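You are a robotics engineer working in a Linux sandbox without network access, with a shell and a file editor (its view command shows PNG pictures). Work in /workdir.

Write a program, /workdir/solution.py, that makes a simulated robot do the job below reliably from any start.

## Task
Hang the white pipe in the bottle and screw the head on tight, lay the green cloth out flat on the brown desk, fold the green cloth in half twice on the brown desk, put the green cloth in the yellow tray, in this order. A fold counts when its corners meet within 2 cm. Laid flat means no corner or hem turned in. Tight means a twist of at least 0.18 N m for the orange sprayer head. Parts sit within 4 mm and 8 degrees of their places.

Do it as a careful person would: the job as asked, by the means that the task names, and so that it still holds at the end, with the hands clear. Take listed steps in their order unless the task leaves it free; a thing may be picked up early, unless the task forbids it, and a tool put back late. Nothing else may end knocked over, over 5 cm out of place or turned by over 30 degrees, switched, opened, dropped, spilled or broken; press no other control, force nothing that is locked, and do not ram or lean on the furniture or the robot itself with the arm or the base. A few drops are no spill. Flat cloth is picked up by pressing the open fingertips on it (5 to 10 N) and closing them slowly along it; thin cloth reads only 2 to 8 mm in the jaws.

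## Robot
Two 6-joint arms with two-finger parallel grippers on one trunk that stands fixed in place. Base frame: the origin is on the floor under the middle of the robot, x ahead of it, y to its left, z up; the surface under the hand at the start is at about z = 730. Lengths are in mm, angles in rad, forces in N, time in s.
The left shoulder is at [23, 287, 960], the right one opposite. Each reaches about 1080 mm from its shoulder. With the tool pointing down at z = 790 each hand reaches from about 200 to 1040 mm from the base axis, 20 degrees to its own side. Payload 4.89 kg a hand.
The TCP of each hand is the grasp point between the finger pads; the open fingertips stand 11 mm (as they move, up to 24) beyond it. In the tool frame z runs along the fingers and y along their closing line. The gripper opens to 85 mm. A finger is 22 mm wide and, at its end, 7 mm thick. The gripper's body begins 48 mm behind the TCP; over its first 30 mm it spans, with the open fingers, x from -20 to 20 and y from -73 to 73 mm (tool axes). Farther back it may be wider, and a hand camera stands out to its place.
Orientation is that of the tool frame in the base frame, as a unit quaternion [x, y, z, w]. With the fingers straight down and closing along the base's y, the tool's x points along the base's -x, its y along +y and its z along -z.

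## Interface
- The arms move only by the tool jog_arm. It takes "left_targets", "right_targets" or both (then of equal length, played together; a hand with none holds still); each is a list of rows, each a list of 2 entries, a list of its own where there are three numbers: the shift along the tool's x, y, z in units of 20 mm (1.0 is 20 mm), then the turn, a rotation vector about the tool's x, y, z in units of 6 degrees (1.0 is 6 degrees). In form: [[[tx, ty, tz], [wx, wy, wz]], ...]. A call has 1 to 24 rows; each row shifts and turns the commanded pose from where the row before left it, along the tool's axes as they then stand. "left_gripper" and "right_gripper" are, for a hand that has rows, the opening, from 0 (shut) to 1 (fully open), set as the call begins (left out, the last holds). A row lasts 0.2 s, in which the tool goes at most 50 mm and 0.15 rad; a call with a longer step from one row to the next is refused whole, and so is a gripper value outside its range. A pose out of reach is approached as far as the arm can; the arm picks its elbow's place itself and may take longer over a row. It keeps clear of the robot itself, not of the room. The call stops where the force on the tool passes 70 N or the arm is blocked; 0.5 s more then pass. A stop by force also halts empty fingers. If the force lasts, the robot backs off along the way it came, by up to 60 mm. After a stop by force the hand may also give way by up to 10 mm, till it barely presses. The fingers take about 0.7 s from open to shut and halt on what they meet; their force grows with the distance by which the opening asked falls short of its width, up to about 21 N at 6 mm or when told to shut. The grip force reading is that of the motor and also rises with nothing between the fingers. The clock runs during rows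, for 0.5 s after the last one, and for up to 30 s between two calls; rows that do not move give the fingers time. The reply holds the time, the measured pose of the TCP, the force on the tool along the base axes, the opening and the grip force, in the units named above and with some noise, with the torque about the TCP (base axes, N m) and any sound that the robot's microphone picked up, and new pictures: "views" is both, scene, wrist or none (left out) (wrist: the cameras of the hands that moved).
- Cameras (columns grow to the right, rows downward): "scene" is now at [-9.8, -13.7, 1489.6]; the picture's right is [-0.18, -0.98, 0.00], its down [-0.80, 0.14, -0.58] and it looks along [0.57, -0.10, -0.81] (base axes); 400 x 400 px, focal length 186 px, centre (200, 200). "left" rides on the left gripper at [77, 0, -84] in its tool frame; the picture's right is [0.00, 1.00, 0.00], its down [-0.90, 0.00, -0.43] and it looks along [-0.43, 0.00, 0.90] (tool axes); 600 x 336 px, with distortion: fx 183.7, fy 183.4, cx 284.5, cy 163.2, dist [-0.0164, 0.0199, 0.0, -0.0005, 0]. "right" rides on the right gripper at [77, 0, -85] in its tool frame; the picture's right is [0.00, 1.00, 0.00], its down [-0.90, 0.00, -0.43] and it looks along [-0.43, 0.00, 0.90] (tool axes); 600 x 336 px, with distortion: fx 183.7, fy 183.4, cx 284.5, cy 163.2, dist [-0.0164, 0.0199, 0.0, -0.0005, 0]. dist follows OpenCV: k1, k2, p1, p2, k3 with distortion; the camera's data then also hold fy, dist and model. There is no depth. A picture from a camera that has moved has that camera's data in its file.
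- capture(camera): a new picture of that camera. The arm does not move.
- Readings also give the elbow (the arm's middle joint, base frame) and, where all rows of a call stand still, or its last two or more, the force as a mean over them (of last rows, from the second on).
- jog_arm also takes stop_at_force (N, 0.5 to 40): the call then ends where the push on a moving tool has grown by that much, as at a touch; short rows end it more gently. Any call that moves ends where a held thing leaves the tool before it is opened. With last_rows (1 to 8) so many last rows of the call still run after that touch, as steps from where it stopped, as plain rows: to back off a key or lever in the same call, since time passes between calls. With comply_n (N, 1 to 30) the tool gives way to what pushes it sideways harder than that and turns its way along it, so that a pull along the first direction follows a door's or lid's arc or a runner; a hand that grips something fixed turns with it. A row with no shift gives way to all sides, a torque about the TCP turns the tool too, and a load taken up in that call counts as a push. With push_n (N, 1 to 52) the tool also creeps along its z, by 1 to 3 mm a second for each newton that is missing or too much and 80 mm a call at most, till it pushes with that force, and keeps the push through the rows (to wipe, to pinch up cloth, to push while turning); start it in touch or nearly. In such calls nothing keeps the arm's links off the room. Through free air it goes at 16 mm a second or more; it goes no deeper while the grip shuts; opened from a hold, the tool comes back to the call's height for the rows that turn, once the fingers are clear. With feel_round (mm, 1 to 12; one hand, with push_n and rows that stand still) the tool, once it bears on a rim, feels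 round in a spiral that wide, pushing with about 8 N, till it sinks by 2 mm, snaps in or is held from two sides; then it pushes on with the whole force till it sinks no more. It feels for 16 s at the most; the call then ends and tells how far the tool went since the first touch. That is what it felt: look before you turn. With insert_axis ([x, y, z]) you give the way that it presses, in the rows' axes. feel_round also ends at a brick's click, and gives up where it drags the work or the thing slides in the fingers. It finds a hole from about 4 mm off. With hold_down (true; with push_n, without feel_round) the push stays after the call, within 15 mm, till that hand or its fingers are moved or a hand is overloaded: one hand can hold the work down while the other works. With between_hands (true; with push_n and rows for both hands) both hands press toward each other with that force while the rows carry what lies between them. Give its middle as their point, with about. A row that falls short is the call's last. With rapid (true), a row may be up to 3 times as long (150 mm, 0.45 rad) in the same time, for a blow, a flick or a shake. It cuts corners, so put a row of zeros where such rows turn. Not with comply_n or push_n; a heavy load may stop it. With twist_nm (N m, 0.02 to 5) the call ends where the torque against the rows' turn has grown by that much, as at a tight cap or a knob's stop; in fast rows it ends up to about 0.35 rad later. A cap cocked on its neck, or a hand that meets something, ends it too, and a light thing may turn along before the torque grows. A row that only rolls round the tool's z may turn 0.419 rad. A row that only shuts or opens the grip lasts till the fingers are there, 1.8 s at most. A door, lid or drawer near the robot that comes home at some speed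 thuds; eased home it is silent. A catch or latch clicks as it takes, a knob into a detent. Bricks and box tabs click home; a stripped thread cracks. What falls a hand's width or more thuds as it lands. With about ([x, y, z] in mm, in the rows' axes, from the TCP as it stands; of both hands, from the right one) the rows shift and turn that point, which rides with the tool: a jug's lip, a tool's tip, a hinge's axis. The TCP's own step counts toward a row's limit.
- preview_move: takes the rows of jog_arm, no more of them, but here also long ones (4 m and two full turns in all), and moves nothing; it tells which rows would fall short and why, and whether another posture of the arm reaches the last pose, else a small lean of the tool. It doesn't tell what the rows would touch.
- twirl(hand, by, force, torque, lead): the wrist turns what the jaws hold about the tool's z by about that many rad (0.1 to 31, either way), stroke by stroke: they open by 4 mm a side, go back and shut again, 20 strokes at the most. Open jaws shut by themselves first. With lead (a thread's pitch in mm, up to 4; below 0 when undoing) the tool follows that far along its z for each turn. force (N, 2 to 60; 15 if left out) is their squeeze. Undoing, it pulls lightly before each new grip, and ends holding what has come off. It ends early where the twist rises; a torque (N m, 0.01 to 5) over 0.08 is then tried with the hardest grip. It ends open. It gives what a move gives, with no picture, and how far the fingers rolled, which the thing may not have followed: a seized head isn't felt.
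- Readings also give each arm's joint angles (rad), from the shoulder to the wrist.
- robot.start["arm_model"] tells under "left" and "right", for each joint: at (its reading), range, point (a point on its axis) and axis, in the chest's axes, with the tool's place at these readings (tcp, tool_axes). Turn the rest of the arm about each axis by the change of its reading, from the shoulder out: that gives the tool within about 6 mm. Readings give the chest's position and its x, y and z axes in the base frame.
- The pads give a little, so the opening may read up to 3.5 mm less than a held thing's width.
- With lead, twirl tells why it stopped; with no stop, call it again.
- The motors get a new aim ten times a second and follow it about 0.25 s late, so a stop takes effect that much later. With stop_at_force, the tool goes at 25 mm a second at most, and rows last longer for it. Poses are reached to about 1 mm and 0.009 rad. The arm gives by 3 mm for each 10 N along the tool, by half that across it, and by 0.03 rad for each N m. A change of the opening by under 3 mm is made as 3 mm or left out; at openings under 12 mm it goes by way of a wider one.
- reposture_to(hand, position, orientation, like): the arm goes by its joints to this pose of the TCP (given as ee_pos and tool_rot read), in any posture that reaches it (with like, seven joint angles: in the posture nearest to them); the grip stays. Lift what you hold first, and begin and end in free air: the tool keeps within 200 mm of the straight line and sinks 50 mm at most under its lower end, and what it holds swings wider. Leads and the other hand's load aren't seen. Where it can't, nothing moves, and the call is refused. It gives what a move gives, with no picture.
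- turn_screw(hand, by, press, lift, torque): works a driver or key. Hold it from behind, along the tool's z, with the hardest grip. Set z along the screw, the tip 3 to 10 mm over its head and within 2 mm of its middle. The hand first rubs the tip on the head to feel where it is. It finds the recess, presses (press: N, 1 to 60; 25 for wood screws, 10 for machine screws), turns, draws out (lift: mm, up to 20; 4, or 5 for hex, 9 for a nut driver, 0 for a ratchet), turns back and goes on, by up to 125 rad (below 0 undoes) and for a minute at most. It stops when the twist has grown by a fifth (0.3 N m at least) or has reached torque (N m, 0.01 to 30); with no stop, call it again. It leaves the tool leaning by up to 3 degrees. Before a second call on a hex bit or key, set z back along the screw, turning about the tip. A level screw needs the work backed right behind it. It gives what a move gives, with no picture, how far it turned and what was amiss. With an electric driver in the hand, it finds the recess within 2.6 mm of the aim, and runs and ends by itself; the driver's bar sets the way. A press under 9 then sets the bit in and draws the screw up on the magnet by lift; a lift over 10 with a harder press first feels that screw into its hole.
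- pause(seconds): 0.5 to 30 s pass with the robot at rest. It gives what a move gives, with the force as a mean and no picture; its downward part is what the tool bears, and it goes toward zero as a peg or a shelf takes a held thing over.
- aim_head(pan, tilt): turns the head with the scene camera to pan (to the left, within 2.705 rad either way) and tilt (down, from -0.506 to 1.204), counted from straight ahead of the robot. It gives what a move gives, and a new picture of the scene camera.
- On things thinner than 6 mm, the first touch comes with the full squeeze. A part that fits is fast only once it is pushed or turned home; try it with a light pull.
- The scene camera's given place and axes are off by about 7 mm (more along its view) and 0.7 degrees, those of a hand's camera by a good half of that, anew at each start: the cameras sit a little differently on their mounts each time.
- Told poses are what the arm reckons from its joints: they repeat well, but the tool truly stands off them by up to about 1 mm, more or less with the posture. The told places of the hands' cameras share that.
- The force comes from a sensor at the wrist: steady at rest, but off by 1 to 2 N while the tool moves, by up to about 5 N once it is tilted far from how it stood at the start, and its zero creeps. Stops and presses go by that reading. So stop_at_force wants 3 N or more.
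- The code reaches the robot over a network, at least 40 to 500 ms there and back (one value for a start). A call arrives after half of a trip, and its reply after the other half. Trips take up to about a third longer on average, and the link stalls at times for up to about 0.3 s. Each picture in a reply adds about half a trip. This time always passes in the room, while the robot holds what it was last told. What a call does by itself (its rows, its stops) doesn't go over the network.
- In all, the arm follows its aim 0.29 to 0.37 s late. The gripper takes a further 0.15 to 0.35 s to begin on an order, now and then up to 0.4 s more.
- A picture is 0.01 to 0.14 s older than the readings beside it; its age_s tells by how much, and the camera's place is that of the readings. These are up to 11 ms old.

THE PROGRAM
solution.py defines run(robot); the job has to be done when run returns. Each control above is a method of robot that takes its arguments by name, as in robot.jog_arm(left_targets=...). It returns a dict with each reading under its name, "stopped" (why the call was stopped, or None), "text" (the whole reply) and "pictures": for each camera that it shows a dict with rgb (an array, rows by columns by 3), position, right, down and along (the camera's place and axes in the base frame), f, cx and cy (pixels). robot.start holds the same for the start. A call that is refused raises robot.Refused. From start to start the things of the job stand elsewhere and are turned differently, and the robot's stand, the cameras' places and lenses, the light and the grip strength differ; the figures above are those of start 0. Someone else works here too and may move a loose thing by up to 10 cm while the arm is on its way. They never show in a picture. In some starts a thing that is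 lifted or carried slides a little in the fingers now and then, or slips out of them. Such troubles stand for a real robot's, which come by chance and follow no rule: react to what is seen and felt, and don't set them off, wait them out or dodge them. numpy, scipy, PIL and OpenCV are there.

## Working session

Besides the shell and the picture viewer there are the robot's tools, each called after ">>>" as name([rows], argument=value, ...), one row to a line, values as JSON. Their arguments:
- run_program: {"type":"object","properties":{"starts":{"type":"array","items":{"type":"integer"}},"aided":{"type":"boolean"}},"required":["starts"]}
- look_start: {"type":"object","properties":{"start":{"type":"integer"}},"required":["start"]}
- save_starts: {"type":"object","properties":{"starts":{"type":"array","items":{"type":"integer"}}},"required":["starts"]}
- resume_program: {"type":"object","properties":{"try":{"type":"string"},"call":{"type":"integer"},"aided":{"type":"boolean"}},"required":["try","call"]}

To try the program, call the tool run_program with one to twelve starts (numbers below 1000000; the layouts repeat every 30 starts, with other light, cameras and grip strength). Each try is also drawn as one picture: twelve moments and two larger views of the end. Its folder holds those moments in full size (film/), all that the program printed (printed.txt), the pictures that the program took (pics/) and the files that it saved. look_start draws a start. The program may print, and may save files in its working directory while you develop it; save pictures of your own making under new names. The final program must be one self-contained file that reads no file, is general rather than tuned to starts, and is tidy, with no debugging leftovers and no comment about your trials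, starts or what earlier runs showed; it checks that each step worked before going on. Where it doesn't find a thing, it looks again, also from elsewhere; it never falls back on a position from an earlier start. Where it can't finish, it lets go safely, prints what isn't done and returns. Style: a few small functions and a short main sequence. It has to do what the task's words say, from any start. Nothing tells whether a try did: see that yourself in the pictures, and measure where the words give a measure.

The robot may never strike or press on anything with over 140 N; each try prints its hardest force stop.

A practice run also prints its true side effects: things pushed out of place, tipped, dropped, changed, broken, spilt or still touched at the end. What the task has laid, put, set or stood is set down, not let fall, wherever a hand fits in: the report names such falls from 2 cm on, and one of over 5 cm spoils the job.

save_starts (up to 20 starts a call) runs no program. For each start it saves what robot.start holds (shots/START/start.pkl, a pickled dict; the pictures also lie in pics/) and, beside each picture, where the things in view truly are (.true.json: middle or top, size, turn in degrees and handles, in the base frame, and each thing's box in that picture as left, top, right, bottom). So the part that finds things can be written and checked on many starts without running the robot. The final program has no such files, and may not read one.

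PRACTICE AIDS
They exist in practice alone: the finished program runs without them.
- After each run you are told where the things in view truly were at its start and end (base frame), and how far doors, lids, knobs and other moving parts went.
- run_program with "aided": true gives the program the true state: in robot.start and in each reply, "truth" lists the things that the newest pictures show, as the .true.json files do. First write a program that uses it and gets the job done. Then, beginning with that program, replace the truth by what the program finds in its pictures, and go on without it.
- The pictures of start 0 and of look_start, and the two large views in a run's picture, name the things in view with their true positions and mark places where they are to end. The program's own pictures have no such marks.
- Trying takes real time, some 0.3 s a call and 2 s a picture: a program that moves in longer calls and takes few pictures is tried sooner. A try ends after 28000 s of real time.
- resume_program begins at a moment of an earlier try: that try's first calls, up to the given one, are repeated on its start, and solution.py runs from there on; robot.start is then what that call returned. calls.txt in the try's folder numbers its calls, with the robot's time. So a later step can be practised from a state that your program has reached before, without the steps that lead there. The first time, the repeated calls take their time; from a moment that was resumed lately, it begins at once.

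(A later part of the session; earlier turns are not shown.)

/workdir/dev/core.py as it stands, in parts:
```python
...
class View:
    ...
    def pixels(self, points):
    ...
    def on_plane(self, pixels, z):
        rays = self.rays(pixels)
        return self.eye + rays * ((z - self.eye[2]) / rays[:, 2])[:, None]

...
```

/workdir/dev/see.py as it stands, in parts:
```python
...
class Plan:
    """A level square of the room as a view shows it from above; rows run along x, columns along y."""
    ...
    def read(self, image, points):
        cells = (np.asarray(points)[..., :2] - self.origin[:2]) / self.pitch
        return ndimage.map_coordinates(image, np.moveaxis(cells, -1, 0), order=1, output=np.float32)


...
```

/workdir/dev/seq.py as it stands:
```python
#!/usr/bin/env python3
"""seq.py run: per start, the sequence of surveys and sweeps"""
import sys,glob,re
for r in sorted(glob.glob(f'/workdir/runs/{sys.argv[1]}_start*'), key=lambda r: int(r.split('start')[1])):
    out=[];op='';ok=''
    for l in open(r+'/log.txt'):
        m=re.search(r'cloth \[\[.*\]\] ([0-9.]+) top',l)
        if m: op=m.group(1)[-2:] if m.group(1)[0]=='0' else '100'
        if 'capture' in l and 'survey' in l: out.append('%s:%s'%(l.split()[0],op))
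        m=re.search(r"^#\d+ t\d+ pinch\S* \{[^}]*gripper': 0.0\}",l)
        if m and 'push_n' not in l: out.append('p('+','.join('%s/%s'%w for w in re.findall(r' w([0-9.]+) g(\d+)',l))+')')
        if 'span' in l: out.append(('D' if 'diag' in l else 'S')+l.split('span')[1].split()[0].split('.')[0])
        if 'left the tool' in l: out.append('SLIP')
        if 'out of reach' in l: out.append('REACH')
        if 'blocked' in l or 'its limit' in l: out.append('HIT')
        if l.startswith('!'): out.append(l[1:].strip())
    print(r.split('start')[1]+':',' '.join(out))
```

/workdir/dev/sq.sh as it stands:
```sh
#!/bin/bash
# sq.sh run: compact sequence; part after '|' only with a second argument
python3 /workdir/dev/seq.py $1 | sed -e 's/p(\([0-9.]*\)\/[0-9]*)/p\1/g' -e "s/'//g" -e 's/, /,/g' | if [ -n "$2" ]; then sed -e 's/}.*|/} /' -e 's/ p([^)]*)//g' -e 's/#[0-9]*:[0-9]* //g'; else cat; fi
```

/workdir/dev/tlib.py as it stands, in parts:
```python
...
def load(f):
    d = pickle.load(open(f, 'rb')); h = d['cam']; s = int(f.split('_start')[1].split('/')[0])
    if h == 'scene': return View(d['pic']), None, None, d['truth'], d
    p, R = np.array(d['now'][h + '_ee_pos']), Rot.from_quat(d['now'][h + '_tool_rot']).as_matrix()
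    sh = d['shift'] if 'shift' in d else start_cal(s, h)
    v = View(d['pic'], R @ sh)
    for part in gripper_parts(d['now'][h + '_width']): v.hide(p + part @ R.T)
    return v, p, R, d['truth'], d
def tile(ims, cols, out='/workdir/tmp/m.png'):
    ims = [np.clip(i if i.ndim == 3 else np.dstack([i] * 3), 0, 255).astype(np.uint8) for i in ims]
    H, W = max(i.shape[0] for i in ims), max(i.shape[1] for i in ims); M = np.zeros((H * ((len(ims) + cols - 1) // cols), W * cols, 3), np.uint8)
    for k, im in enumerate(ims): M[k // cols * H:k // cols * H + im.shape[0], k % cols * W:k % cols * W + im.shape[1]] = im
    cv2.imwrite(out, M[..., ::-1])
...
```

```bash
cd /workdir/dev; cat flat.py arc.py fold.py e32.py
```

```text
def show(cs): log('corners', *[np.r_[c.fit * 100, c.place[:2], np.cross(*c.sides)[2]].round().astype(int) for c in cs])
def TK(robot): return np.array(robot.truth['green cloth']['own_corners'])
def which(robot, p): return int(np.argmin(np.linalg.norm(TK(robot)[:, :2] - p[:2], axis=1)))
def handed(c): return np.cross(*c.sides)[2] > 0
V = {}

def pinch_corner(rig, hand, c, k, prefer=np.pi):
    j = 1 - k
    return pinch(rig, hand, c.place + 18 * (c.sides[0] + c.sides[1]), across(c.sides[j], prefer))

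def take_tip(rig, cloth):
    tip, inward = cloth.tip(unit([.4, 1, 0]))
    drag(rig, {'left': (tip + 4 * inward, across(inward))}, -75 * inward)
    cloth = survey(rig, tip - 35 * inward, 260); cs = cloth.corners(); show(cs)
    tip, inward = cloth.tip(-inward)
    for c in cs:
        if c.fit > 0.5 and dist(c.place, tip) < 30:
            log('! clean'); return pinch_corner(rig, 'left', c, 1), unit(sum(c.sides)), handed(c)
    return pinch(rig, 'left', tip + 16 * inward, across(inward)), inward, None

def unfurl(rig, y, cloth):
    held, inward, face = take_tip(rig, cloth)
    R0 = rig.pose('left')[1]; trailed = False; ways = [-Y, -Y + 2 * X, -Y - 2 * X]
    for step in range(7):
        if rig.width('left') < .4: return
        if not trailed:
            rig.go('right', *PARK['right'])
            trail(rig, y + 30, turned(R0, inward, ways[step // 2 % 3]))
        trailed = not trailed
        cloth = survey(rig, [510, y - 40, 0], 330 if trailed else 400, 'right')
        A = at(rig.pose('left')[0], DESK); cs = [c for c in cloth.corners() if c.fit > .5 and dist(c.place, A) > 190]; show(cs)
        near = [(c, k) for c in cs if c.fit > 0.55 for k in (0, 1) if dist(A, c.place) < SIDES[k] + 5 and c.sides[k] @ unit(A - c.place) > (0.7 if handed(c) == (not face) and face is not None else 0.9)]
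        if near:
            c, k = near[0]; log('! B%d/%d' % (which(rig.robot, c.place), k))
            if pinch_corner(rig, 'right', c, k):
                ahead = np.sign(np.cross(c.sides[k], c.sides[1 - k])[2])
                span = fling_both(rig, y, {'left': turned(R0, inward, -Y - ahead * X), 'right': turned(rig.pose('right')[1], c.sides[k], Y)}, SIDES[k] + 10, SIDES[1 - k] - 15, ahead)
                if span < SIDES[k] - 25 and rig.width('right') > .4: return ahead
                trailed = True
            let_go(rig, ['right'])
        elif trailed:
            hems = sorted([(*hem_spot(cloth, c, k, 70), c, k) for c in cs if dist(c.place, A) > 280 for k in (0, 1)], key=lambda o: o[1])
            if hems and hems[0][1] < 14:
                p, _, c, k = hems[0]; e, n = c.sides[k], c.sides[1 - k]; log('! hem%d/%d' % (which(rig.robot, c.place), k))
                ahead = -np.sign(np.cross(e, n)[2]) * -1; n = n + 0.5 * e
            else:
                tip, n = cloth.tip(-Y); e = normal(n); p = tip + 45 * n; ahead = 1; log('! tip')
            if pinch(rig, 'right', p, across(e)):
                fling_both(rig, y, {'left': turned(R0, inward, -Y), 'right': turned(rig.pose('right')[1], n, Y)}, 380, 245, ahead, 550 + 140 * ahead)
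            let_go(rig, ['right'])

def spread(rig, y, a, b, k):
    if all(pinch_corner(rig, h, c, k, np.pi - SIDE[h] * .5) for h, c in zip(HANDS, (a, b))):
        ahead = np.sign(np.cross(b.sides[k], b.sides[1 - k])[2])
        fling_both(rig, y, {h: turned(rig.pose(h)[1], c.sides[k], -SIDE[h] * Y) for h, c in zip(HANDS, (a, b))}, SIDES[k] - 38, SIDES[1 - k] - 15, ahead)
        return ahead

def report(cloth):
    b = cloth.box(); log('! [%dx%d g%d a%d]' % (b.depth, b.width, max(cloth.gaps()), cloth.area() / SIDES[0] / SIDES[1] * 100))

def lies_flat(cloth, slack=0):
    b = cloth.box()
    return min(b.depth, b.width) > 267 - slack and max(b.depth, b.width) > 305 - slack and max(cloth.gaps()) < 17 + slack and cloth.area() > 0.89 * SIDES[0] * SIDES[1] - 300 * slack

def lay_flat(rig, y, cloth):
    for n in range(6):
        cs = cloth.corners(); show(cs); edges = open_edges(cs)
        ahead = spread(rig, y, *edges[0]) if edges and cloth.area() > 30000 else unfurl(rig, y, cloth)
        let_go(rig, HANDS); rig.go('right', *PARK['right'])
        cloth = survey(rig, [530, y, 0], 440); report(cloth)
        if ahead and lies_flat(cloth, 22):
            b = cloth.box()
            drag(rig, {h: (b.middle - ahead * (b.depth / 2 - 20) * b.ahead + SIDE[h] * (b.width / 2 - 22) * b.left, tool_down(np.pi)) for h in HANDS}, -ahead * 50 * b.ahead)
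            rig.go('right', *PARK['right'])
            cloth = survey(rig, b.middle - ahead * 50 * b.ahead - 30 * X, 440); report(cloth)
        if lies_flat(cloth, n): return cloth, ahead

def pairs(robot):
    K = TK(robot); return [int(dist(K[i], K[j])) for i, j in combinations(range(4), 2)]


def state(robot, tag):
    K = TK(robot); log('!', tag, pairs(robot), 'z', [int(z - 730) for z in K[:, 2]], 't%d' % (robot.truth['green cloth']['top_z'] - 730))

def pinch_all(rig, spots, opening=42, press=7):
    touch_down(rig, spots, opening)
    rig.jog({h: [STILL] * 5 for h in spots}, {h: 0 for h in spots}, push_n=press)
    rig.travel({h: [(rig.pose(h)[0] + 6 * UP, None)] for h in spots}, step=4, grip={h: 0 for h in spots})
    log('! p', *[rig.width(h) for h in spots])

def tip_of(rig, hand):
    p, R = rig.pose(hand); return p + 25 * R[:, 2]

def arc(rig, ends, forward, lean, rise=0.8):
    routes = {}
    for h, end in ends.items():
        start, R0 = tip_of(rig, h), rig.pose(h)[1]; routes[h] = []
        for a in np.arange(1, 13) / 12:
            R = turn(np.cross(UP, forward) * lean * a) @ R0
            tip = start + (end - start) * (1 - np.cos(np.pi * a)) / 2 + UP * np.sin(np.pi * a) * dist(start, end) / 2 * rise
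            routes[h].append((tip - 25 * R[:, 2], R))
    rig.travel(routes, step=18)

def release(rig, hands, forward, lean):
    rig.travel({h: [(rig.pose(h)[0] + 27 * np.sin(lean) * UP + 5 * forward, None)] * 2 for h in hands}, grip={h: 55 for h in hands})
    rig.travel({h: [(rig.pose(h)[0] - 80 * rig.pose(h)[1][:, 2], None)] for h in hands})

def iron(rig, spots, forward, height):
    rig.travel({h: [(at(p - 42 * forward, 850), R), (at(p - 42 * forward, TOUCH + height), R)] for h, (p, R) in spots.items()}, grip={h: 0 for h in spots})
    rig.travel({h: [(at(p - 8 * forward, TOUCH + height), R)] for h, (p, R) in spots.items()}, step=8)
    rig.jog({h: [STILL] * 3 for h in spots}, push_n=6)
    lift(rig, spots, 60)

def far_edge(robot, forward, n):
    K = TK(robot); return K[np.argsort(-K @ forward)[:n]]


def offs(robot, tag, f, side):
    K = TK(robot); low = np.argsort(K[:, 2]); m = K.mean(0)
    log('!', tag, 'max%d' % max(pairs(robot)), *['%d/%d/%d' % ((k - m) @ f, (k - m) @ side, k[2] - 730) for k in K], 't%d' % (robot.truth['green cloth']['top_z'] - 730))

def press(rig, spots, force=8):
    touch_down(rig, spots, 0)
    rig.jog({h: [STILL] * 2 for h in spots}, push_n=force)
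    lift(rig, spots, 60)

def edge_middle(rig, hand, ends):
    corners = [c.place for c in Cloth(rig.look(hand), np.mean(ends, 0)).corners()]
    found = [min(corners, key=lambda p: dist(p, end), default=end) for end in ends]
    good = all(dist(p, end) < 22 for p, end in zip(found, ends))
    K = TK(rig.robot); T = np.mean([K[which(rig.robot, e)] for e in ends], 0)
    log('! e', (np.mean(found, 0) - T)[:2].round().astype(int) if good else None, (np.mean(ends, 0) - T)[:2].round().astype(int))
    return np.mean(found if good else ends, 0)

def fold_once(rig, y, cloth, ahead):
    b = cloth.box(); turns = {h: across(b.ahead, SIDE[h] * np.pi / 2) for h in HANDS}
    sides = {h: b.middle + SIDE[h] * (b.width / 2 + 1) * b.left for h in HANDS}
    press(rig, {h: (sides[h] + ahead * (b.depth / 2 - 19) * b.ahead - SIDE[h] * 19 * b.left, turns[h]) for h in HANDS})
    rig.travel({h: [(at(sides[h], 880), turns[h])] for h in HANDS}, grip={h: 85 for h in HANDS})
    sides = {h: edge_middle(rig, h, [sides[h] + s * b.depth / 2 * b.ahead for s in (1, -1)]) for h in HANDS}
    pinch_all(rig, {h: (sides[h] - SIDE[h] * 15 * b.left, turns[h]) for h in HANDS}, 52, 7)
    fling_both(rig, y, {h: turned(rig.pose(h)[1], b.ahead, X) for h in HANDS}, b.width - 30, b.depth / 2 - 15, 1, 630)
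    let_go(rig, HANDS, 35); rig.go('right', *PARK['right']); state(rig.robot, 'F1')
    cloth = survey(rig, [560, y, 0], 330); report(cloth)
    return cloth

def tcp_for(tip, R):
    return tip - 25 * R[:, 2]

def scoop(rig, corner, along, inward, hem):
    rig.go('left', *PARK['left'])
    H = tool_down(heading_and_lean(across(along, -np.pi / 2))[0], 0.3 * inward)
    pinch_all(rig, {'right': (corner + 32 * inward + 11 * along - 25 * H[:, 2] * [1, 1, 0], H)}, 36, 7)
    Q = turn(UP * 0.22 * np.cross(along, inward)[2]) @ turn(np.cross(UP, inward) * 0.42)
    top = corner + 0.5 * hem * along + 72 * inward + (hem - 18) * UP; start = tip_of(rig, 'right')
    mid = start + (top - start) * [0.35, 0.35, 0.7]
    rig.travel({'right': [(tcp_for(mid, H), H), (tcp_for(top, Q @ H), Q @ H)]}, step=12)
    R = Q @ np.column_stack([-UP, np.cross(inward, -UP), inward])
    p = top + (hem / 2 - 19) * R[:, 0] - 28 * R[:, 2]
    rig.travel({'left': [(p - 90 * R[:, 2] + 110 * UP, R), (p - 60 * R[:, 2], R)]}, grip={'left': 75})
    rig.go('left', p, R, step=10)
    rig.grip('left', 0, 3); log('! w', rig.width('left'))
    rig.grip('right', 22, 2); rig.shift('right', -90 * (Q @ H)[:, 2])

def fold_twice(rig, y, cloth):
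    b = cloth.box(); L, W = (314, 138) if b.width > 295 else (276, 157); f, side = -b.left, b.ahead
    F = b.middle - b.depth / 2 * side - b.width / 2 * f
    scoop(rig, F + W * side, -side, f, W)
    R = tool_down(bearing(-side), -1.05 * f)
    rig.go('left', tcp_for(at(F + W / 2 * side + 15 * f, DESK + 17), R), R, step=10); state(rig.robot, 'flat')
    cloth = survey(rig, F + 20 * side + 120 * f, 330, 'right'); rig.go('right', *PARK['right'])
    b = cloth.box(); tip = at(tip_of(rig, 'left'), DESK); f, side = -b.left, b.ahead
    F1, F2 = [cloth.tip(out)[0] + 6 * out for out in (unit(-f - side), unit(f - side))]
    T1, T2 = far_edge(rig.robot, -f, 2).mean(0), far_edge(rig.robot, f, 2).mean(0)
    log('! err', (F1 - T1)[:2].round().astype(int), (F2 - T2)[:2].round().astype(int))
    depth, lateral = (tip - F1) @ f, (tip - F1) @ side; log('! d%d l%d L%d' % (depth, lateral, L - (F2 - tip) @ f))
    R = tool_down(bearing(-side), -1.05 * f); rig.go('left', rig.pose('left')[0], R)
    arc(rig, {'left': at(F2 - (depth + 4) * f + lateral * side, DESK + 14)}, f, 1.05 + 0.6, 0.75)
    rig.travel({'left': [(rig.pose('left')[0] + 10 * UP, None)] * 2}, grip={'left': 24})
    rig.shift('left', -70 * rig.pose('left')[1][:, 2], step=15); offs(rig.robot, 'F2', f, side)
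    rig.go('left', *PARK['left'])
    press(rig, {'right': (F2 + 19 * (side - f), across(side - f, np.pi))}); offs(rig.robot, 'P', f, side)
    cloth = survey(rig, F2 - 80 * f + 40 * side, 280, 'right'); report(cloth)
    return f, side, L / 2, W

def plough(rig, K, d, c):
    R = across(normal(d), bearing(-d)); opening = min(85, 2 * (c + 11) + 22)
    touch_down(rig, {'right': (K + c * d, R)}, opening)
    if rig.pose('right')[0][2] < TOUCH - 11: rig.shift('right', -6 * UP, step=2, stop_at_force=4)
    for mm in (opening - 14, opening - 32):
        rig.grip('right', mm, 2, push_n=4)
    rig.grip('right', 0, 5, push_n=5)
    rig.go('right', rig.pose('right')[0] + 6 * UP, grip=0, step=4); log('! w', rig.width('right'))
    return R

def transfer(rig, f, side, L, W, c, mode):
    Ks = TK(rig.robot); d = unit(side - f); log('! c%d %s' % (c, mode))
    K = at(Ks.mean(0), DESK)
    R = plough(rig, K, d, c); offs(rig.robot, 'pl', f, side); p = K + c * d
    if rig.width('right') < 0.5: return False
    rig.look('right')
    rig.travel({'right': [(at(p + 30 * d, TOUCH + 70), R), (at(p + 90 * d, TOUCH + 170), R), (at(p + 120 * d, TOUCH + 260), R), (at(p + 140 * d, TOUCH + 205), R)]}, step=20); offs(rig.robot, 'air', f, side)
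    rig.go('left', *camera_pose(at(p + 140 * d + 300 * Y, 900), np.pi / 2, 1.25), grip=85); rig.look('left'); rig.go('left', *PARK['left'])
    if mode == 'slow':
        rig.travel({'right': [(at(p + 135 * d, TOUCH + 180), R), (at(p + 100 * d, TOUCH + 135), R), (at(p + 40 * d, TOUCH + 60), R), (at(p - 10 * d, TOUCH + 20), R), (at(p - 25 * d, TOUCH + 3), R)]}, step=12)
    else:
        rig.jog({'right': [[(R.T @ (-s * d + z * UP) / 20).tolist(), [0, 0, 0]] for s, z in [(-40, 0), (75, -45), (65, -75), (40, -60)]]}, rapid=True)
        rig.travel({'right': [(at(p - 15 * d, TOUCH + 12), R), (at(p - 25 * d, TOUCH + 3), R)]}, step=12)
    rig.grip('right', 40, 2); lift(rig, ['right']); offs(rig.robot, 'T', f, side)
    cloth = survey(rig, p + 60 * d, 280, 'right'); report(cloth)
    return max(pairs(rig.robot)) < 25

def run(robot):
    robot, rig = begin(robot); y = work_y(robot) if 'yellow tray' in robot.truth else 150
    n = layout(robot)
    done = lay_flat(rig, y, survey(rig, np.array(robot.truth['green cloth']['centre']), 280))
    if done:
        log('! |'); y = max(y, 170)
        cloth = fold_once(rig, y, done[0], done[1] or 1)
        stack = fold_twice(rig, y, cloth)
        if max(pairs(robot)) < 30:
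            modes = ['slow', 'fling'][::1 if n % 2 else -1]
            transfer(rig, *stack, [16, 22, 28][n % 3], modes[0]) and transfer(rig, *stack, [16, 22, 28][n % 3], modes[1])
```

```bash
cd /workdir/dev; cat sheet.py
```

```text
#!/usr/bin/env python3
"""sheet.py run cols pitch half [who-substring] [starts]: top views of the survey captures, one row per start"""
exec(open('/workdir/dev/tlib.py').read())
run, cols, pitch, half = sys.argv[1], int(sys.argv[2]), float(sys.argv[3]), float(sys.argv[4]); key = sys.argv[5] if len(sys.argv) > 5 else 'survey'
ims = []
for r in sorted(glob.glob(f'/workdir/runs/{run}_start*'), key=lambda r: int(r.split('start')[1])):
    if len(sys.argv) > 6 and r.split('start')[1] not in sys.argv[6].split(','): continue
    row = []
    for f in sorted(glob.glob(r + '/c*.pkl')):
        d = pickle.load(open(f, 'rb'))
        if key not in d['who'] or d['cam'] == 'scene': continue
        v, p, R, T, d = load(f); c = T.get('green cloth')
        ctr = np.array(c['centre'] if c else v.eye, float); P = Plan(v, ctr, half, 731, pitch)
        im = np.ascontiguousarray(np.clip(P.rgb[::-1, ::-1] * 115 / max(np.median(P.rgb[P.seen]), 30), 0, 255).astype(np.uint8))
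        for i, k in enumerate(c['own_corners'] if c else []):
            u = (int((ctr[1] + half - k[1]) / pitch), int((ctr[0] + half - k[0]) / pitch))
            cv2.circle(im, u, 2, (255, 0, 0), -1); cv2.putText(im, str(i), (u[0] + 3, u[1] - 3), 0, .35, (255, 255, 0))
        cv2.putText(im, r.split('start')[1] + '/' + f[-7:-4] + (' %.2f' % c['lies_open'] if c else ''), (2, 10), 0, .35, (255, 255, 255)); row.append(im)
    if cols > 0: ims += (row + [np.zeros((1, 1, 3))] * cols)[:cols] if len(row) <= cols else row[-cols:]
    else: ims += row
tile(ims, int(os.environ.get('W', abs(cols))))
```

```bash
cd /workdir/dev; ./sq.sh 040 1 | cut -c1-900
```

```text
0: clean p2.5 hem1/1 p2.8 S336 B0/1 p2.8 S276 [266x312 g12 a89] [274x308 g11 a92] | e [-2,1] [0,3] e [0,2] [-2,1] p 2.80 3.20 S278 F1 [7,315,312,316,313,3] z [5,1,1,1] t14 [138x310 g13 a46] p2.0 p 2.00 w 2.50 flat [6,315,313,316,314,9] z [5,1,7,15] t36 err [3,3] [0,3] d34 l61 L34 F2 max22 0/3/2 2/8/1 -3/-9/14 0/-1/8 t15 P max22 0/3/2 2/8/1 -3/-9/13 0/-2/7 t15 [145x129 g14 a20] c16 fling w 4.80 pl max21 -1/2/20 -1/1/3 2/-4/23 0/0/16 t38 air max20 -1/2/223 0/1/207 2/-4/226 0/0/219 t240 T max30 0/3/17 -4/6/1 3/-5/28 0/-3/18 t31 [145x124 g21 a18]
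1: clean p2.3 hem1/1 p2.0 S346 B0/1 p2.3 S268 [272x310 g12 a91] [274x310 g11 a92] | e [-1,1] [0,4] e [3,-2] [0,1] p 2.30 2.30 S280 F1 [7,316,310,315,309,6] z [7,1,1,2] t12 [138x311 g11 a46] p2.0 p 2.00 w 2.30 flat [6,317,312,316,311,11] z [7,1,5,12] t34 err [-1,-2] [-2,-1] d30 l62 L30 F2 max18 -1/2/3 -2/6/1 0/-7/12 3/-1/8 t16 P max18 -1/2/3 -2/6/1 0/-8/11 3/-1/7 t16 [147x128 g11 a20] c22 slow w 4.30 pl max29 -1/5/18 -5/0/1 5/-4/28 1/-1/19 t38 air max228 -5/6/219 3/-3/1 2/-2/229 0/0/220 t239 T max94 12/-9/12 -48/45/1 19/-19/11 16/-17/10 t40 [173x123 g42 a19]
3: clean p2.1 hem1/0 p2.1 S314 B2/0 p2.7 S209 [297x234 g38 a65] p2.3 p2.3 S276 [264x310 g10 a90] [273x311 g9 a94] | e [3,-1] [0,-1] e [1,0] [-2,-2] p 2.10 2.30 S282 F1 [15,322,311,312,300,17] z [5,10,1,13] t20 [136x318 g26 a43] p2.7 p 2.70 w 2.30 flat [34,328,311,301,284,21] z [29,11,2,14] t37 err [6,19] [5,-6] d47 l42 L30 F2 max54 12/5/10 -32/-14/1 17/7/1 1/1/11 t26 P max54 12/5/9 -32/-13/1 17/7/1 1/0/9 t26 [152x167 g29 a25]
4: clean p2.4 hem0/0 p2.4 S347 tip p2.4 S303 B0/1 p2.4 S277 REACH [268x310 g22 a91] [271x311 g21 a93] p2.4 p2.4 S276 REACH [270x310 g21 a92] [272x310 g21 a93] p2.4 p2.4 S276 REACH [270x312 g20 a92] [274x310 g21 a93] p2.4 p2.4 S276 REACH [272x310 g21 a92] [273x311 g21 a93] p2.4 p2.4 S276 REACH [269x309 g20 a92] [274x310 g19 a93] | e [-1,0] [-4,0] e [9,1] [9,-8] p 2.80 2.40 S280 F1 [29,317,313,299,295,4] z [1,1,1,3] t18 [138x313 g9 a46] p2.0 p 2.00 w 2.40 flat [29,317,315,299,296,6] z [1,1,14,18] t35 REACH err [0,3] [-8,-9] d35 l70 L31 F2 max30 3/-7/1 -14/15/1 3/-7/10 7/0/9 t19 P max30 3/-7/1 -14/15/1 3/-7/10 7/0/8 t19 [141x128 g8 a19]
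5: clean p2.4 hem1/1 p2.4 S334 B0/1 p2.9 S276 [272x310 g14 a92] [276x312 g16 a92] | e [-2,1] [-2,3] e [-2,1] [-3,-2] p 2.90 2.90 S282 F1 [3,314,312,314,312,2] z [4,1,1,1] t10 [138x314 g10 a46] p2.4 p 2.40 w 2.40 flat [4,309,268,312,271,44] z [4,1,35,16] t38 err [-7,30] [2,3] d55 l66 L53 F2 max37 13/-2/4 15/-1/1 -8/-6/6 -19/10/5 t26 P max37 13/-2/4 15/-1/1 -8/-5/7 -20/9/5 t26 [146x151 g10 a23]
6: clean p2.4 hem1/1 p2.9 S331 B0/1 p2.4 S277 [272x312 g11 a92] [274x310 g10 a93] | e [-4,-1] [-4,1] e [0,-1] [1,-1] p 2.90 2.90 S280 F1 [3,316,314,314,312,3] z [2,1,1,2] t11 [136x312 g9 a46] p1.9 p 1.90 w 2.40 flat [3,318,315,316,313,8] z [3,1,1,6] t32 err [-4,0] [0,3] d35 l78 L36 F2 max18 2/0/2 1/2/1 -6/-7/15 2/4/12 t18 P max17 2/0/2 0/3/1 -5/-7/14 1/4/10 t18 [143x127 g9 a19] c16 fling w 5.10 pl max14 1/0/9 0/0/5 0/0/19 0/0/16 t40 air max14 1/0/211 0/1/207 0/-1/221 -1/0/218 t240 T max22 2/4/2 0/2/1 -6/-8/17 3/2/12 t38 [147x123 g24 a18] c16 slow SLIP w 5.10 pl max27 2/-1/9 -2/2/1 0/0/28 0/0/23 t54 air max28 1/-3/211 -2/5/201 0/-1/229 0/-1/224 t255 T max22 4/0/1 -5/4/1 -6/-7/20 7/3/14 t41 [136x122 g30 a16]
8: clean p2.3 hem1/1 p2.3 S306 B0/1 p2.7 S272 [272x307 g15 a91] [276x312 g14 a93] | e [-1,-1] [-2,2] e [-2,2] [-2,1] p 2.70 2.30 S282 F1 [4,317,316,317,316,3] z [5,1,1,1] t12 [139x311 g7 a47] p2.0 p 2.00 w 2.30 flat [4,315,314,316,315,7] z [5,1,12,16] t34 err [-3,0] [0,2] d31 l72 L32 F2 max14 -3/-3/2 -2/-1/1 1/0/10 5/5/8 t16 P max13 -3/-3/2 -2/-1/1 1/0/9 5/5/7 t16 [140x126 g8 a19] c28 fling w 7.00 pl max36 -3/-1/17 1/4/8 0/-2/44 0/0/27 t48 air max36 -2/-1/219 1/4/210 0/-2/246 1/0/229 t248 T max30 0/0/16 -9/0/8 5/0/35 3/0/27 t42 [147x125 g28 a16]
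9: clean p2.4 tip p2.1 S334 hem1/0 p2.4 S309 B2/0 p2.4 S226 [312x271 g16 a91] [311x276 g12 a93] | e [-1,0] [2,1] e [0,-1] [1,-6] p 2.40 2.40 S246 F1 [272,284,11,20,263,275] z [10,9,3,4] t17 [126x280 g13 a38] p2.1 p 2.10 w 2.40 flat [269,282,9,21,261,274] z [11,9,2,6] t36 err [5,5] [-4,5] d37 l70 L41 F2 max50 3/-1/3 4/-1/1 16/15/2 -25/-13/1 t24 P max51 2/-2/2 5/0/2 17/16/1 -25/-13/3 t24 [128x156 g22 a19]
10: p3.6 hem1/0 p4.4 S308 B2/0 p2.4 S181 [306x216 g30 a66] p2.8 p2.4 S276 [269x309 g17 a92] [275x311 g17 a94] | e [7,-8] [8,0] e [0,1] [-1,-2] p 2.40 2.40 S274 F1 [15,316,312,315,311,9] z [8,7,4,12] t15 [139x315 g9 a47] p2.0 p 2.00 w 2.40 flat [8,317,313,309,305,10] z [18,16,3,12] t36 err [-3,6] [-4,0] d31 l67 L28 F2 max11 5/-3/4 -4/0/7 1/2/1 -1/0/2 t18 P max11 5/-3/5 -4/0/8 1/2/1 -1/0/2 t18 [143x131 g12 a20] c22 fling w 7.20 pl max23 2/0/37 -5/5/30 2/-2/14 1/-3/15 t41 air max23 2/0/238 -5/5/231 2/-2/215 1/-3/216 t241 T max17 6/-6/22 -5/5/19 0/0/10 0/1/12 t34 [142x124 g19 a18] c22 slow SLIP w 7.60 pl max23 6/-11/28 -6/8/27 0/0/17 0/2/15 t48 air max23 6/-11/230 -6/8/230 0/0/219 0/2/217 t249 T max24 6/-13/21 -5/7/25 2/4/11 -3/0/14 t41 [137x124 g33 a16]
11: clean p2.4 B1/0 p2.8 S286 B0/1 p2.4 S276 [272x312 g14 a92] [273x309 g11 a93] | e [-2,0] [-5,4] e [0,-1] [-2,3] p 2.40 2.40 S280 F1 [7,317,316,314,313,3] z [1,1,1,2] t14 [138x312 g10 a46] p2.8 p 2.80 w 2.40 flat [6,313,309,312,308,13] z [1,1,39,38] t39 err [-6,13] [1,0] d53 l53 L45 F2 max23 3/-2/1 2/3/1 -7/-11/4 0/11/6 t23 P max23 3/-2/1 2/3/1 -7/-11/4 0/11/6 t23 [151x127 g14 a20] c28 slow w 7.30 pl max27 -5/4/13 2/-5/18 4/-6/36 -1/8/26 t47 air max27 -5/4/213 2/-6/215 4/-6/236 -1/8/226 t243 T max24 -12/-4/6 7/-3/1 2/-2/25 1/11/14 t31 [142x127 g12 a18] c28 fling w 7.30 pl max25 -1/-2/29 5/0/22 0/-6/46 -3/8/33 t49 air max25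 -2/-2/230 4/0/223 0/-5/247 -3/7/234 t248 T max32 -3/-7/20 -6/-2/2 6/-2/32 4/12/21 t43 [147x127 g24 a17]
14: clean p2.7 hem1/0 p2.7 S303 B2/0 p8.7 S179 [311x266 g36 a82] [313x267 g26 a85] p2.3 p2.3 S238 [307x275 g9 a93] [313x274 g11 a94] | e [-1,2] [-6,-2] e [1,1] [-2,-3] p 2.30 2.70 S244 F1 [276,288,13,13,265,277] z [6,6,1,4] t21 [122x284 g11 a38] p0.0 p 0.00 w 0.00 flat [276,288,13,13,265,277] z [7,6,1,4] t21 err [6,2] [1,-5] d18 l60 L9 F2 max288 -144/2/7 132/2/6 144/0/1 -132/-4/4 t21 P max288 -144/2/7 132/2/5 144/0/1 -132/-4/4 t21 [124x285 g9 a39]
16: clean p2.2 hem1/1 p3.3 S327 B0/1 p2.2 S279 [268x310 g16 a89] [274x312 g14 a92] | e [-2,-2] [0,5] e [2,0] [-1,-1] p 2.20 2.20 S282 F1 [8,313,310,314,311,3] z [8,1,1,2] t13 [138x316 g12 a46] p1.9 p 1.90 w 2.20 flat [8,313,311,314,312,6] z [8,1,2,4] t31 err [-3,-3] [-3,1] d23 l82 L27 F2 max18 -7/-3/3 -6/2/1 4/-4/8 9/4/6 t21 P max19 -8/-2/2 -6/1/1 5/-3/5 9/4/5 t21 [138x126 g8 a19] c22 fling w 5.90 pl max41 -1/2/11 0/1/8 3/-1/49 -1/-2/36 t49 air max46 -1/2/211 0/2/204 3/-2/250 -1/-2/237 t250 T max48 -9/-4/1 -1/24/1 8/-8/35 2/-11/23 t39 [156x122 g31 a17]
```

```bash
cd /workdir/dev; cat > t_k.py <<'E'
exec(open('/workdir/dev/tlib.py').read())
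ims=[]
for s in (0,1,6,8,16,11):
    fs=[f for f in sorted(glob.glob(f'/workdir/runs/040_start{s}/c*.pkl')) if pickle.load(open(f,'rb'))['who'].startswith(('survey<fold_once','survey<fold_twice','survey<transfer'))][:4]
    row=[]
    for f in fs:
        v,p,R,T,d=load(f); c=T['green cloth']; half,pitch=(190,1.5) if len(row)<2 else (126,1.0); ctr=np.array(c['centre'],float)
        P=Plan(v,ctr,half,733,pitch)
        im=np.ascontiguousarray(np.clip(P.rgb[::-1,::-1]*115/max(np.median(P.rgb[P.seen]),30),0,255).astype(np.uint8))
        for i,k in enumerate(c['own_corners']):
            q=v.on_plane(v.pixels(np.array([k],float)),733)[0]
            cv2.circle(im,(int((ctr[1]+half-q[1])/pitch),int((ctr[0]+half-q[0])/pitch)),1,[(255,0,0),(0,0,255),(255,255,0),(255,0,255)][i],-1)
        cv2.putText(im,str(s),(2,10),0,.35,(255,255,255)); row.append(im)
    ims.append(row+[np.zeros((1,1,3))]*(4-len(row)))
tile([r[k] for k in range(4) for r in ims],6)
E
python3 t_k.py; python3 - <<'E'
import pickle,glob
d=pickle.load(open(sorted(glob.glob('/workdir/runs/040_start8/c*.pkl'))[-1],'rb')); print(d['truth']['green cloth'])
E
```

```text
{'name': 'green cloth', 'centre': [570.0, 74.0, 744.0], 'corners': [[502.0, 7.0, 765.0], [621.0, 3.0, 732.0], [634.0, 159.0, 732.0], [507.0, 109.0, 733.0]], 'top_z': 772.0, 'own_corners': [[502.0, 13.0, 746.0], [502.0, 22.0, 738.0], [502.0, 7.0, 765.0], [503.0, 10.0, 757.0]], 'lies_open': 0.2}
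```

View /workdir/tmp/m.png

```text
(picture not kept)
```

```bash
cd /workdir/dev; sed -i "s/pickle.load(open(f,'rb'))\['who'\].startswith(('survey<fold_once','survey<fold_twice','survey<transfer'))/pickle.load(open(f,'rb'))['who'].endswith(('survey<fold_once','survey<fold_twice','survey<transfer'))/" t_k.py; python3 t_k.py
```

```text
(no output)
```

View /workdir/tmp/m.png

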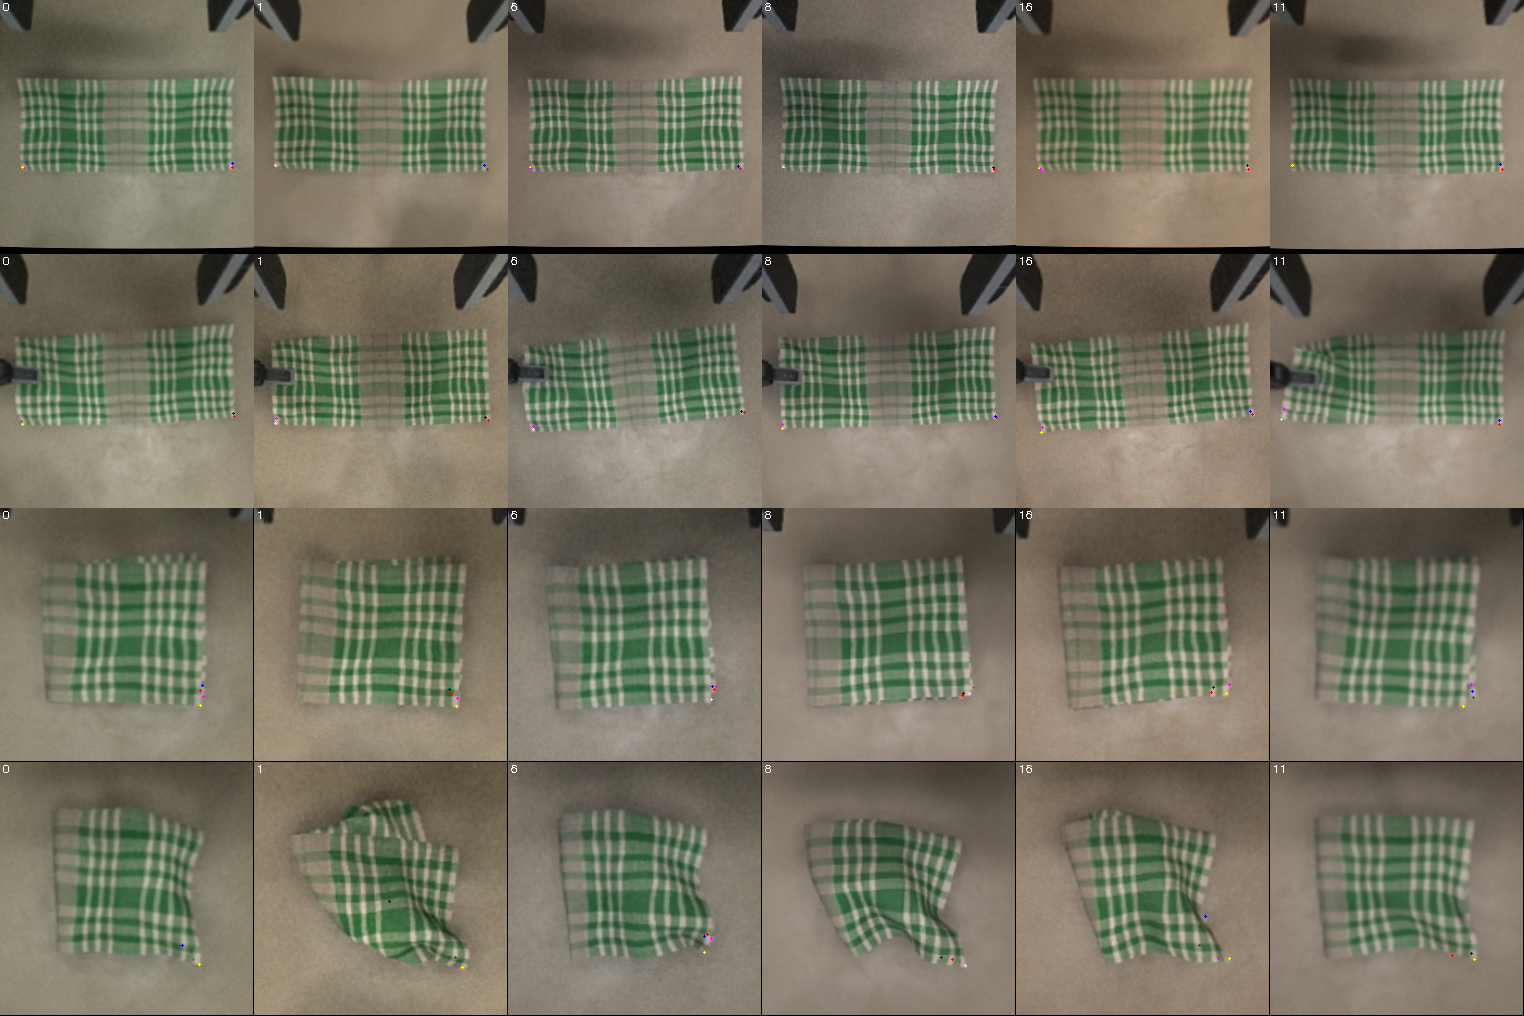

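```bash
cd /workdir/dev; grep -n -A8 '! F2' ../runs/040_start8/log.txt | cut -c1-260; grep -n -A12 '! P ' ../runs/040_start8/log.txt | cut -c1-200 | head -14; tail -3 ../runs/040_start8/calls.txt | cut -c1-200; grep 'tray' ../runs/040_start8/log.txt | tail -1 | cut -c1-300
```

```text
176:! F2 max14 -3/-3/2 -2/-1/1 1/0/10 5/5/8 t16
177-#94 t225 fold_twice  l [430.2, 480.5, 1100.1] F[0, 0, 0] Tz0.00 w24.6 g0
178-#95 t230 touch_down<press<fold_twice {'right_gripper': 0.0} r [538.5, 47.7, 778.3] F[0, 0, 1] Tz0.01 w0.0 g24
179-#96 t232 touch_down<press<fold_twice {'stop_at_force': 4} r [538.6, 46.9, 759.2] F[-1, -1, 3] Tz0.02 w0.0 g24 stopped in row 7 (right hand): the force on the tool changed by as much as was asked; the commanded pose now lies on the row's line, as far along 
180-      = cloth [[518, 30, 732], [520, 29, 731], [521, 25, 737], [527, 22, 736]] 0.27 top 746
181-#97 t233 press<fold_twice {'push_n': 8} r [538.6, 47.0, 758.2] F[-2, -1, 7] Tz0.02 w0.0 g24
182-#98 t234 lift<press<fold_twice  r [538.4, 47.0, 815.1] F[0, 0, 0] Tz0.00 w0.0 g24
183-      = cloth [[518, 30, 732], [520, 29, 731], [521, 25, 739], [527, 21, 737]] 0.27 top 746
184-! P max13 -3/-3/2 -2/-1/1 1/0/9 5/5/7 t16
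184:! P max13 -3/-3/2 -2/-1/1 1/0/9 5/5/7 t16
185-#99 t237 look_from<survey<fold_twice {'right_gripper': 1.0} r [616.2, 108.0, 913.1] F[0, 0, -1] Tz-0.02 w84.6 g0
186-#100 capture right look_from<survey<fold_twice
187-! [140x126 g8 a19]
188-! c28 fling
189-#101 t240 touch_down<plough<transfer {'right_gripper': 1.0} r [540.8, 46.4, 777.0] F[0, 0, 0] Tz0.01 w84.6 g0
190-#102 t243 touch_down<plough<transfer {'stop_at_force': 4} r [540.1, 46.6, 742.8] F[0, -1, 2] Tz0.00 w85.0 g1
191-      = cloth [[518, 30, 732], [520, 29, 731], [521, 25, 737], [527, 21, 736]] 0.27 top 746
192-#103 t244 plough<transfer {'stop_at_force': 4} r [540.3, 46.8, 742.2] F[1, 0, 3] Tz0.00 w85.0 g1 stopped in row 4 (right hand): the force on the tool changed by as much as was asked; the commanded
193-      = cloth [[517, 30, 732], [520, 29, 731], [521, 25, 737], [527, 21, 736]] 0.27 top 746
194-#104 t246 grip<plough<transfer {'push_n': 4, 'right_gripper': 0.8352941176470589} r [540.4, 47.6, 746.5] F[1, 1, 5] Tz-0.03 w71.4 g2
195-      = cloth [[520, 29, 737], [522, 29, 731], [527, 24, 737], [534, 21, 738]] 0.26 top 752
196-#105 t248 grip<plough<transfer {'push_n': 4, 'right_gripper': 0.6235294117647059} r [540.7, 48.0, 750.8] F[0, 1, 6] Tz-0.01 w53.0 g2
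116 274.0 s jog_arm
117 276.0 s jog_arm
118 276.1 s capture
      = bottle [666, -435, 809] y-93 t0 pipe [618, -291, 741] y-93 t86 head [567, -415, 764] y-93 t0 tray [615, -352, 756] y-93 t0 cloth [[738, 220, 731], [760, 141, 742], [659, 180, 755], [739, 330, 732]] 0.21 top 806
```

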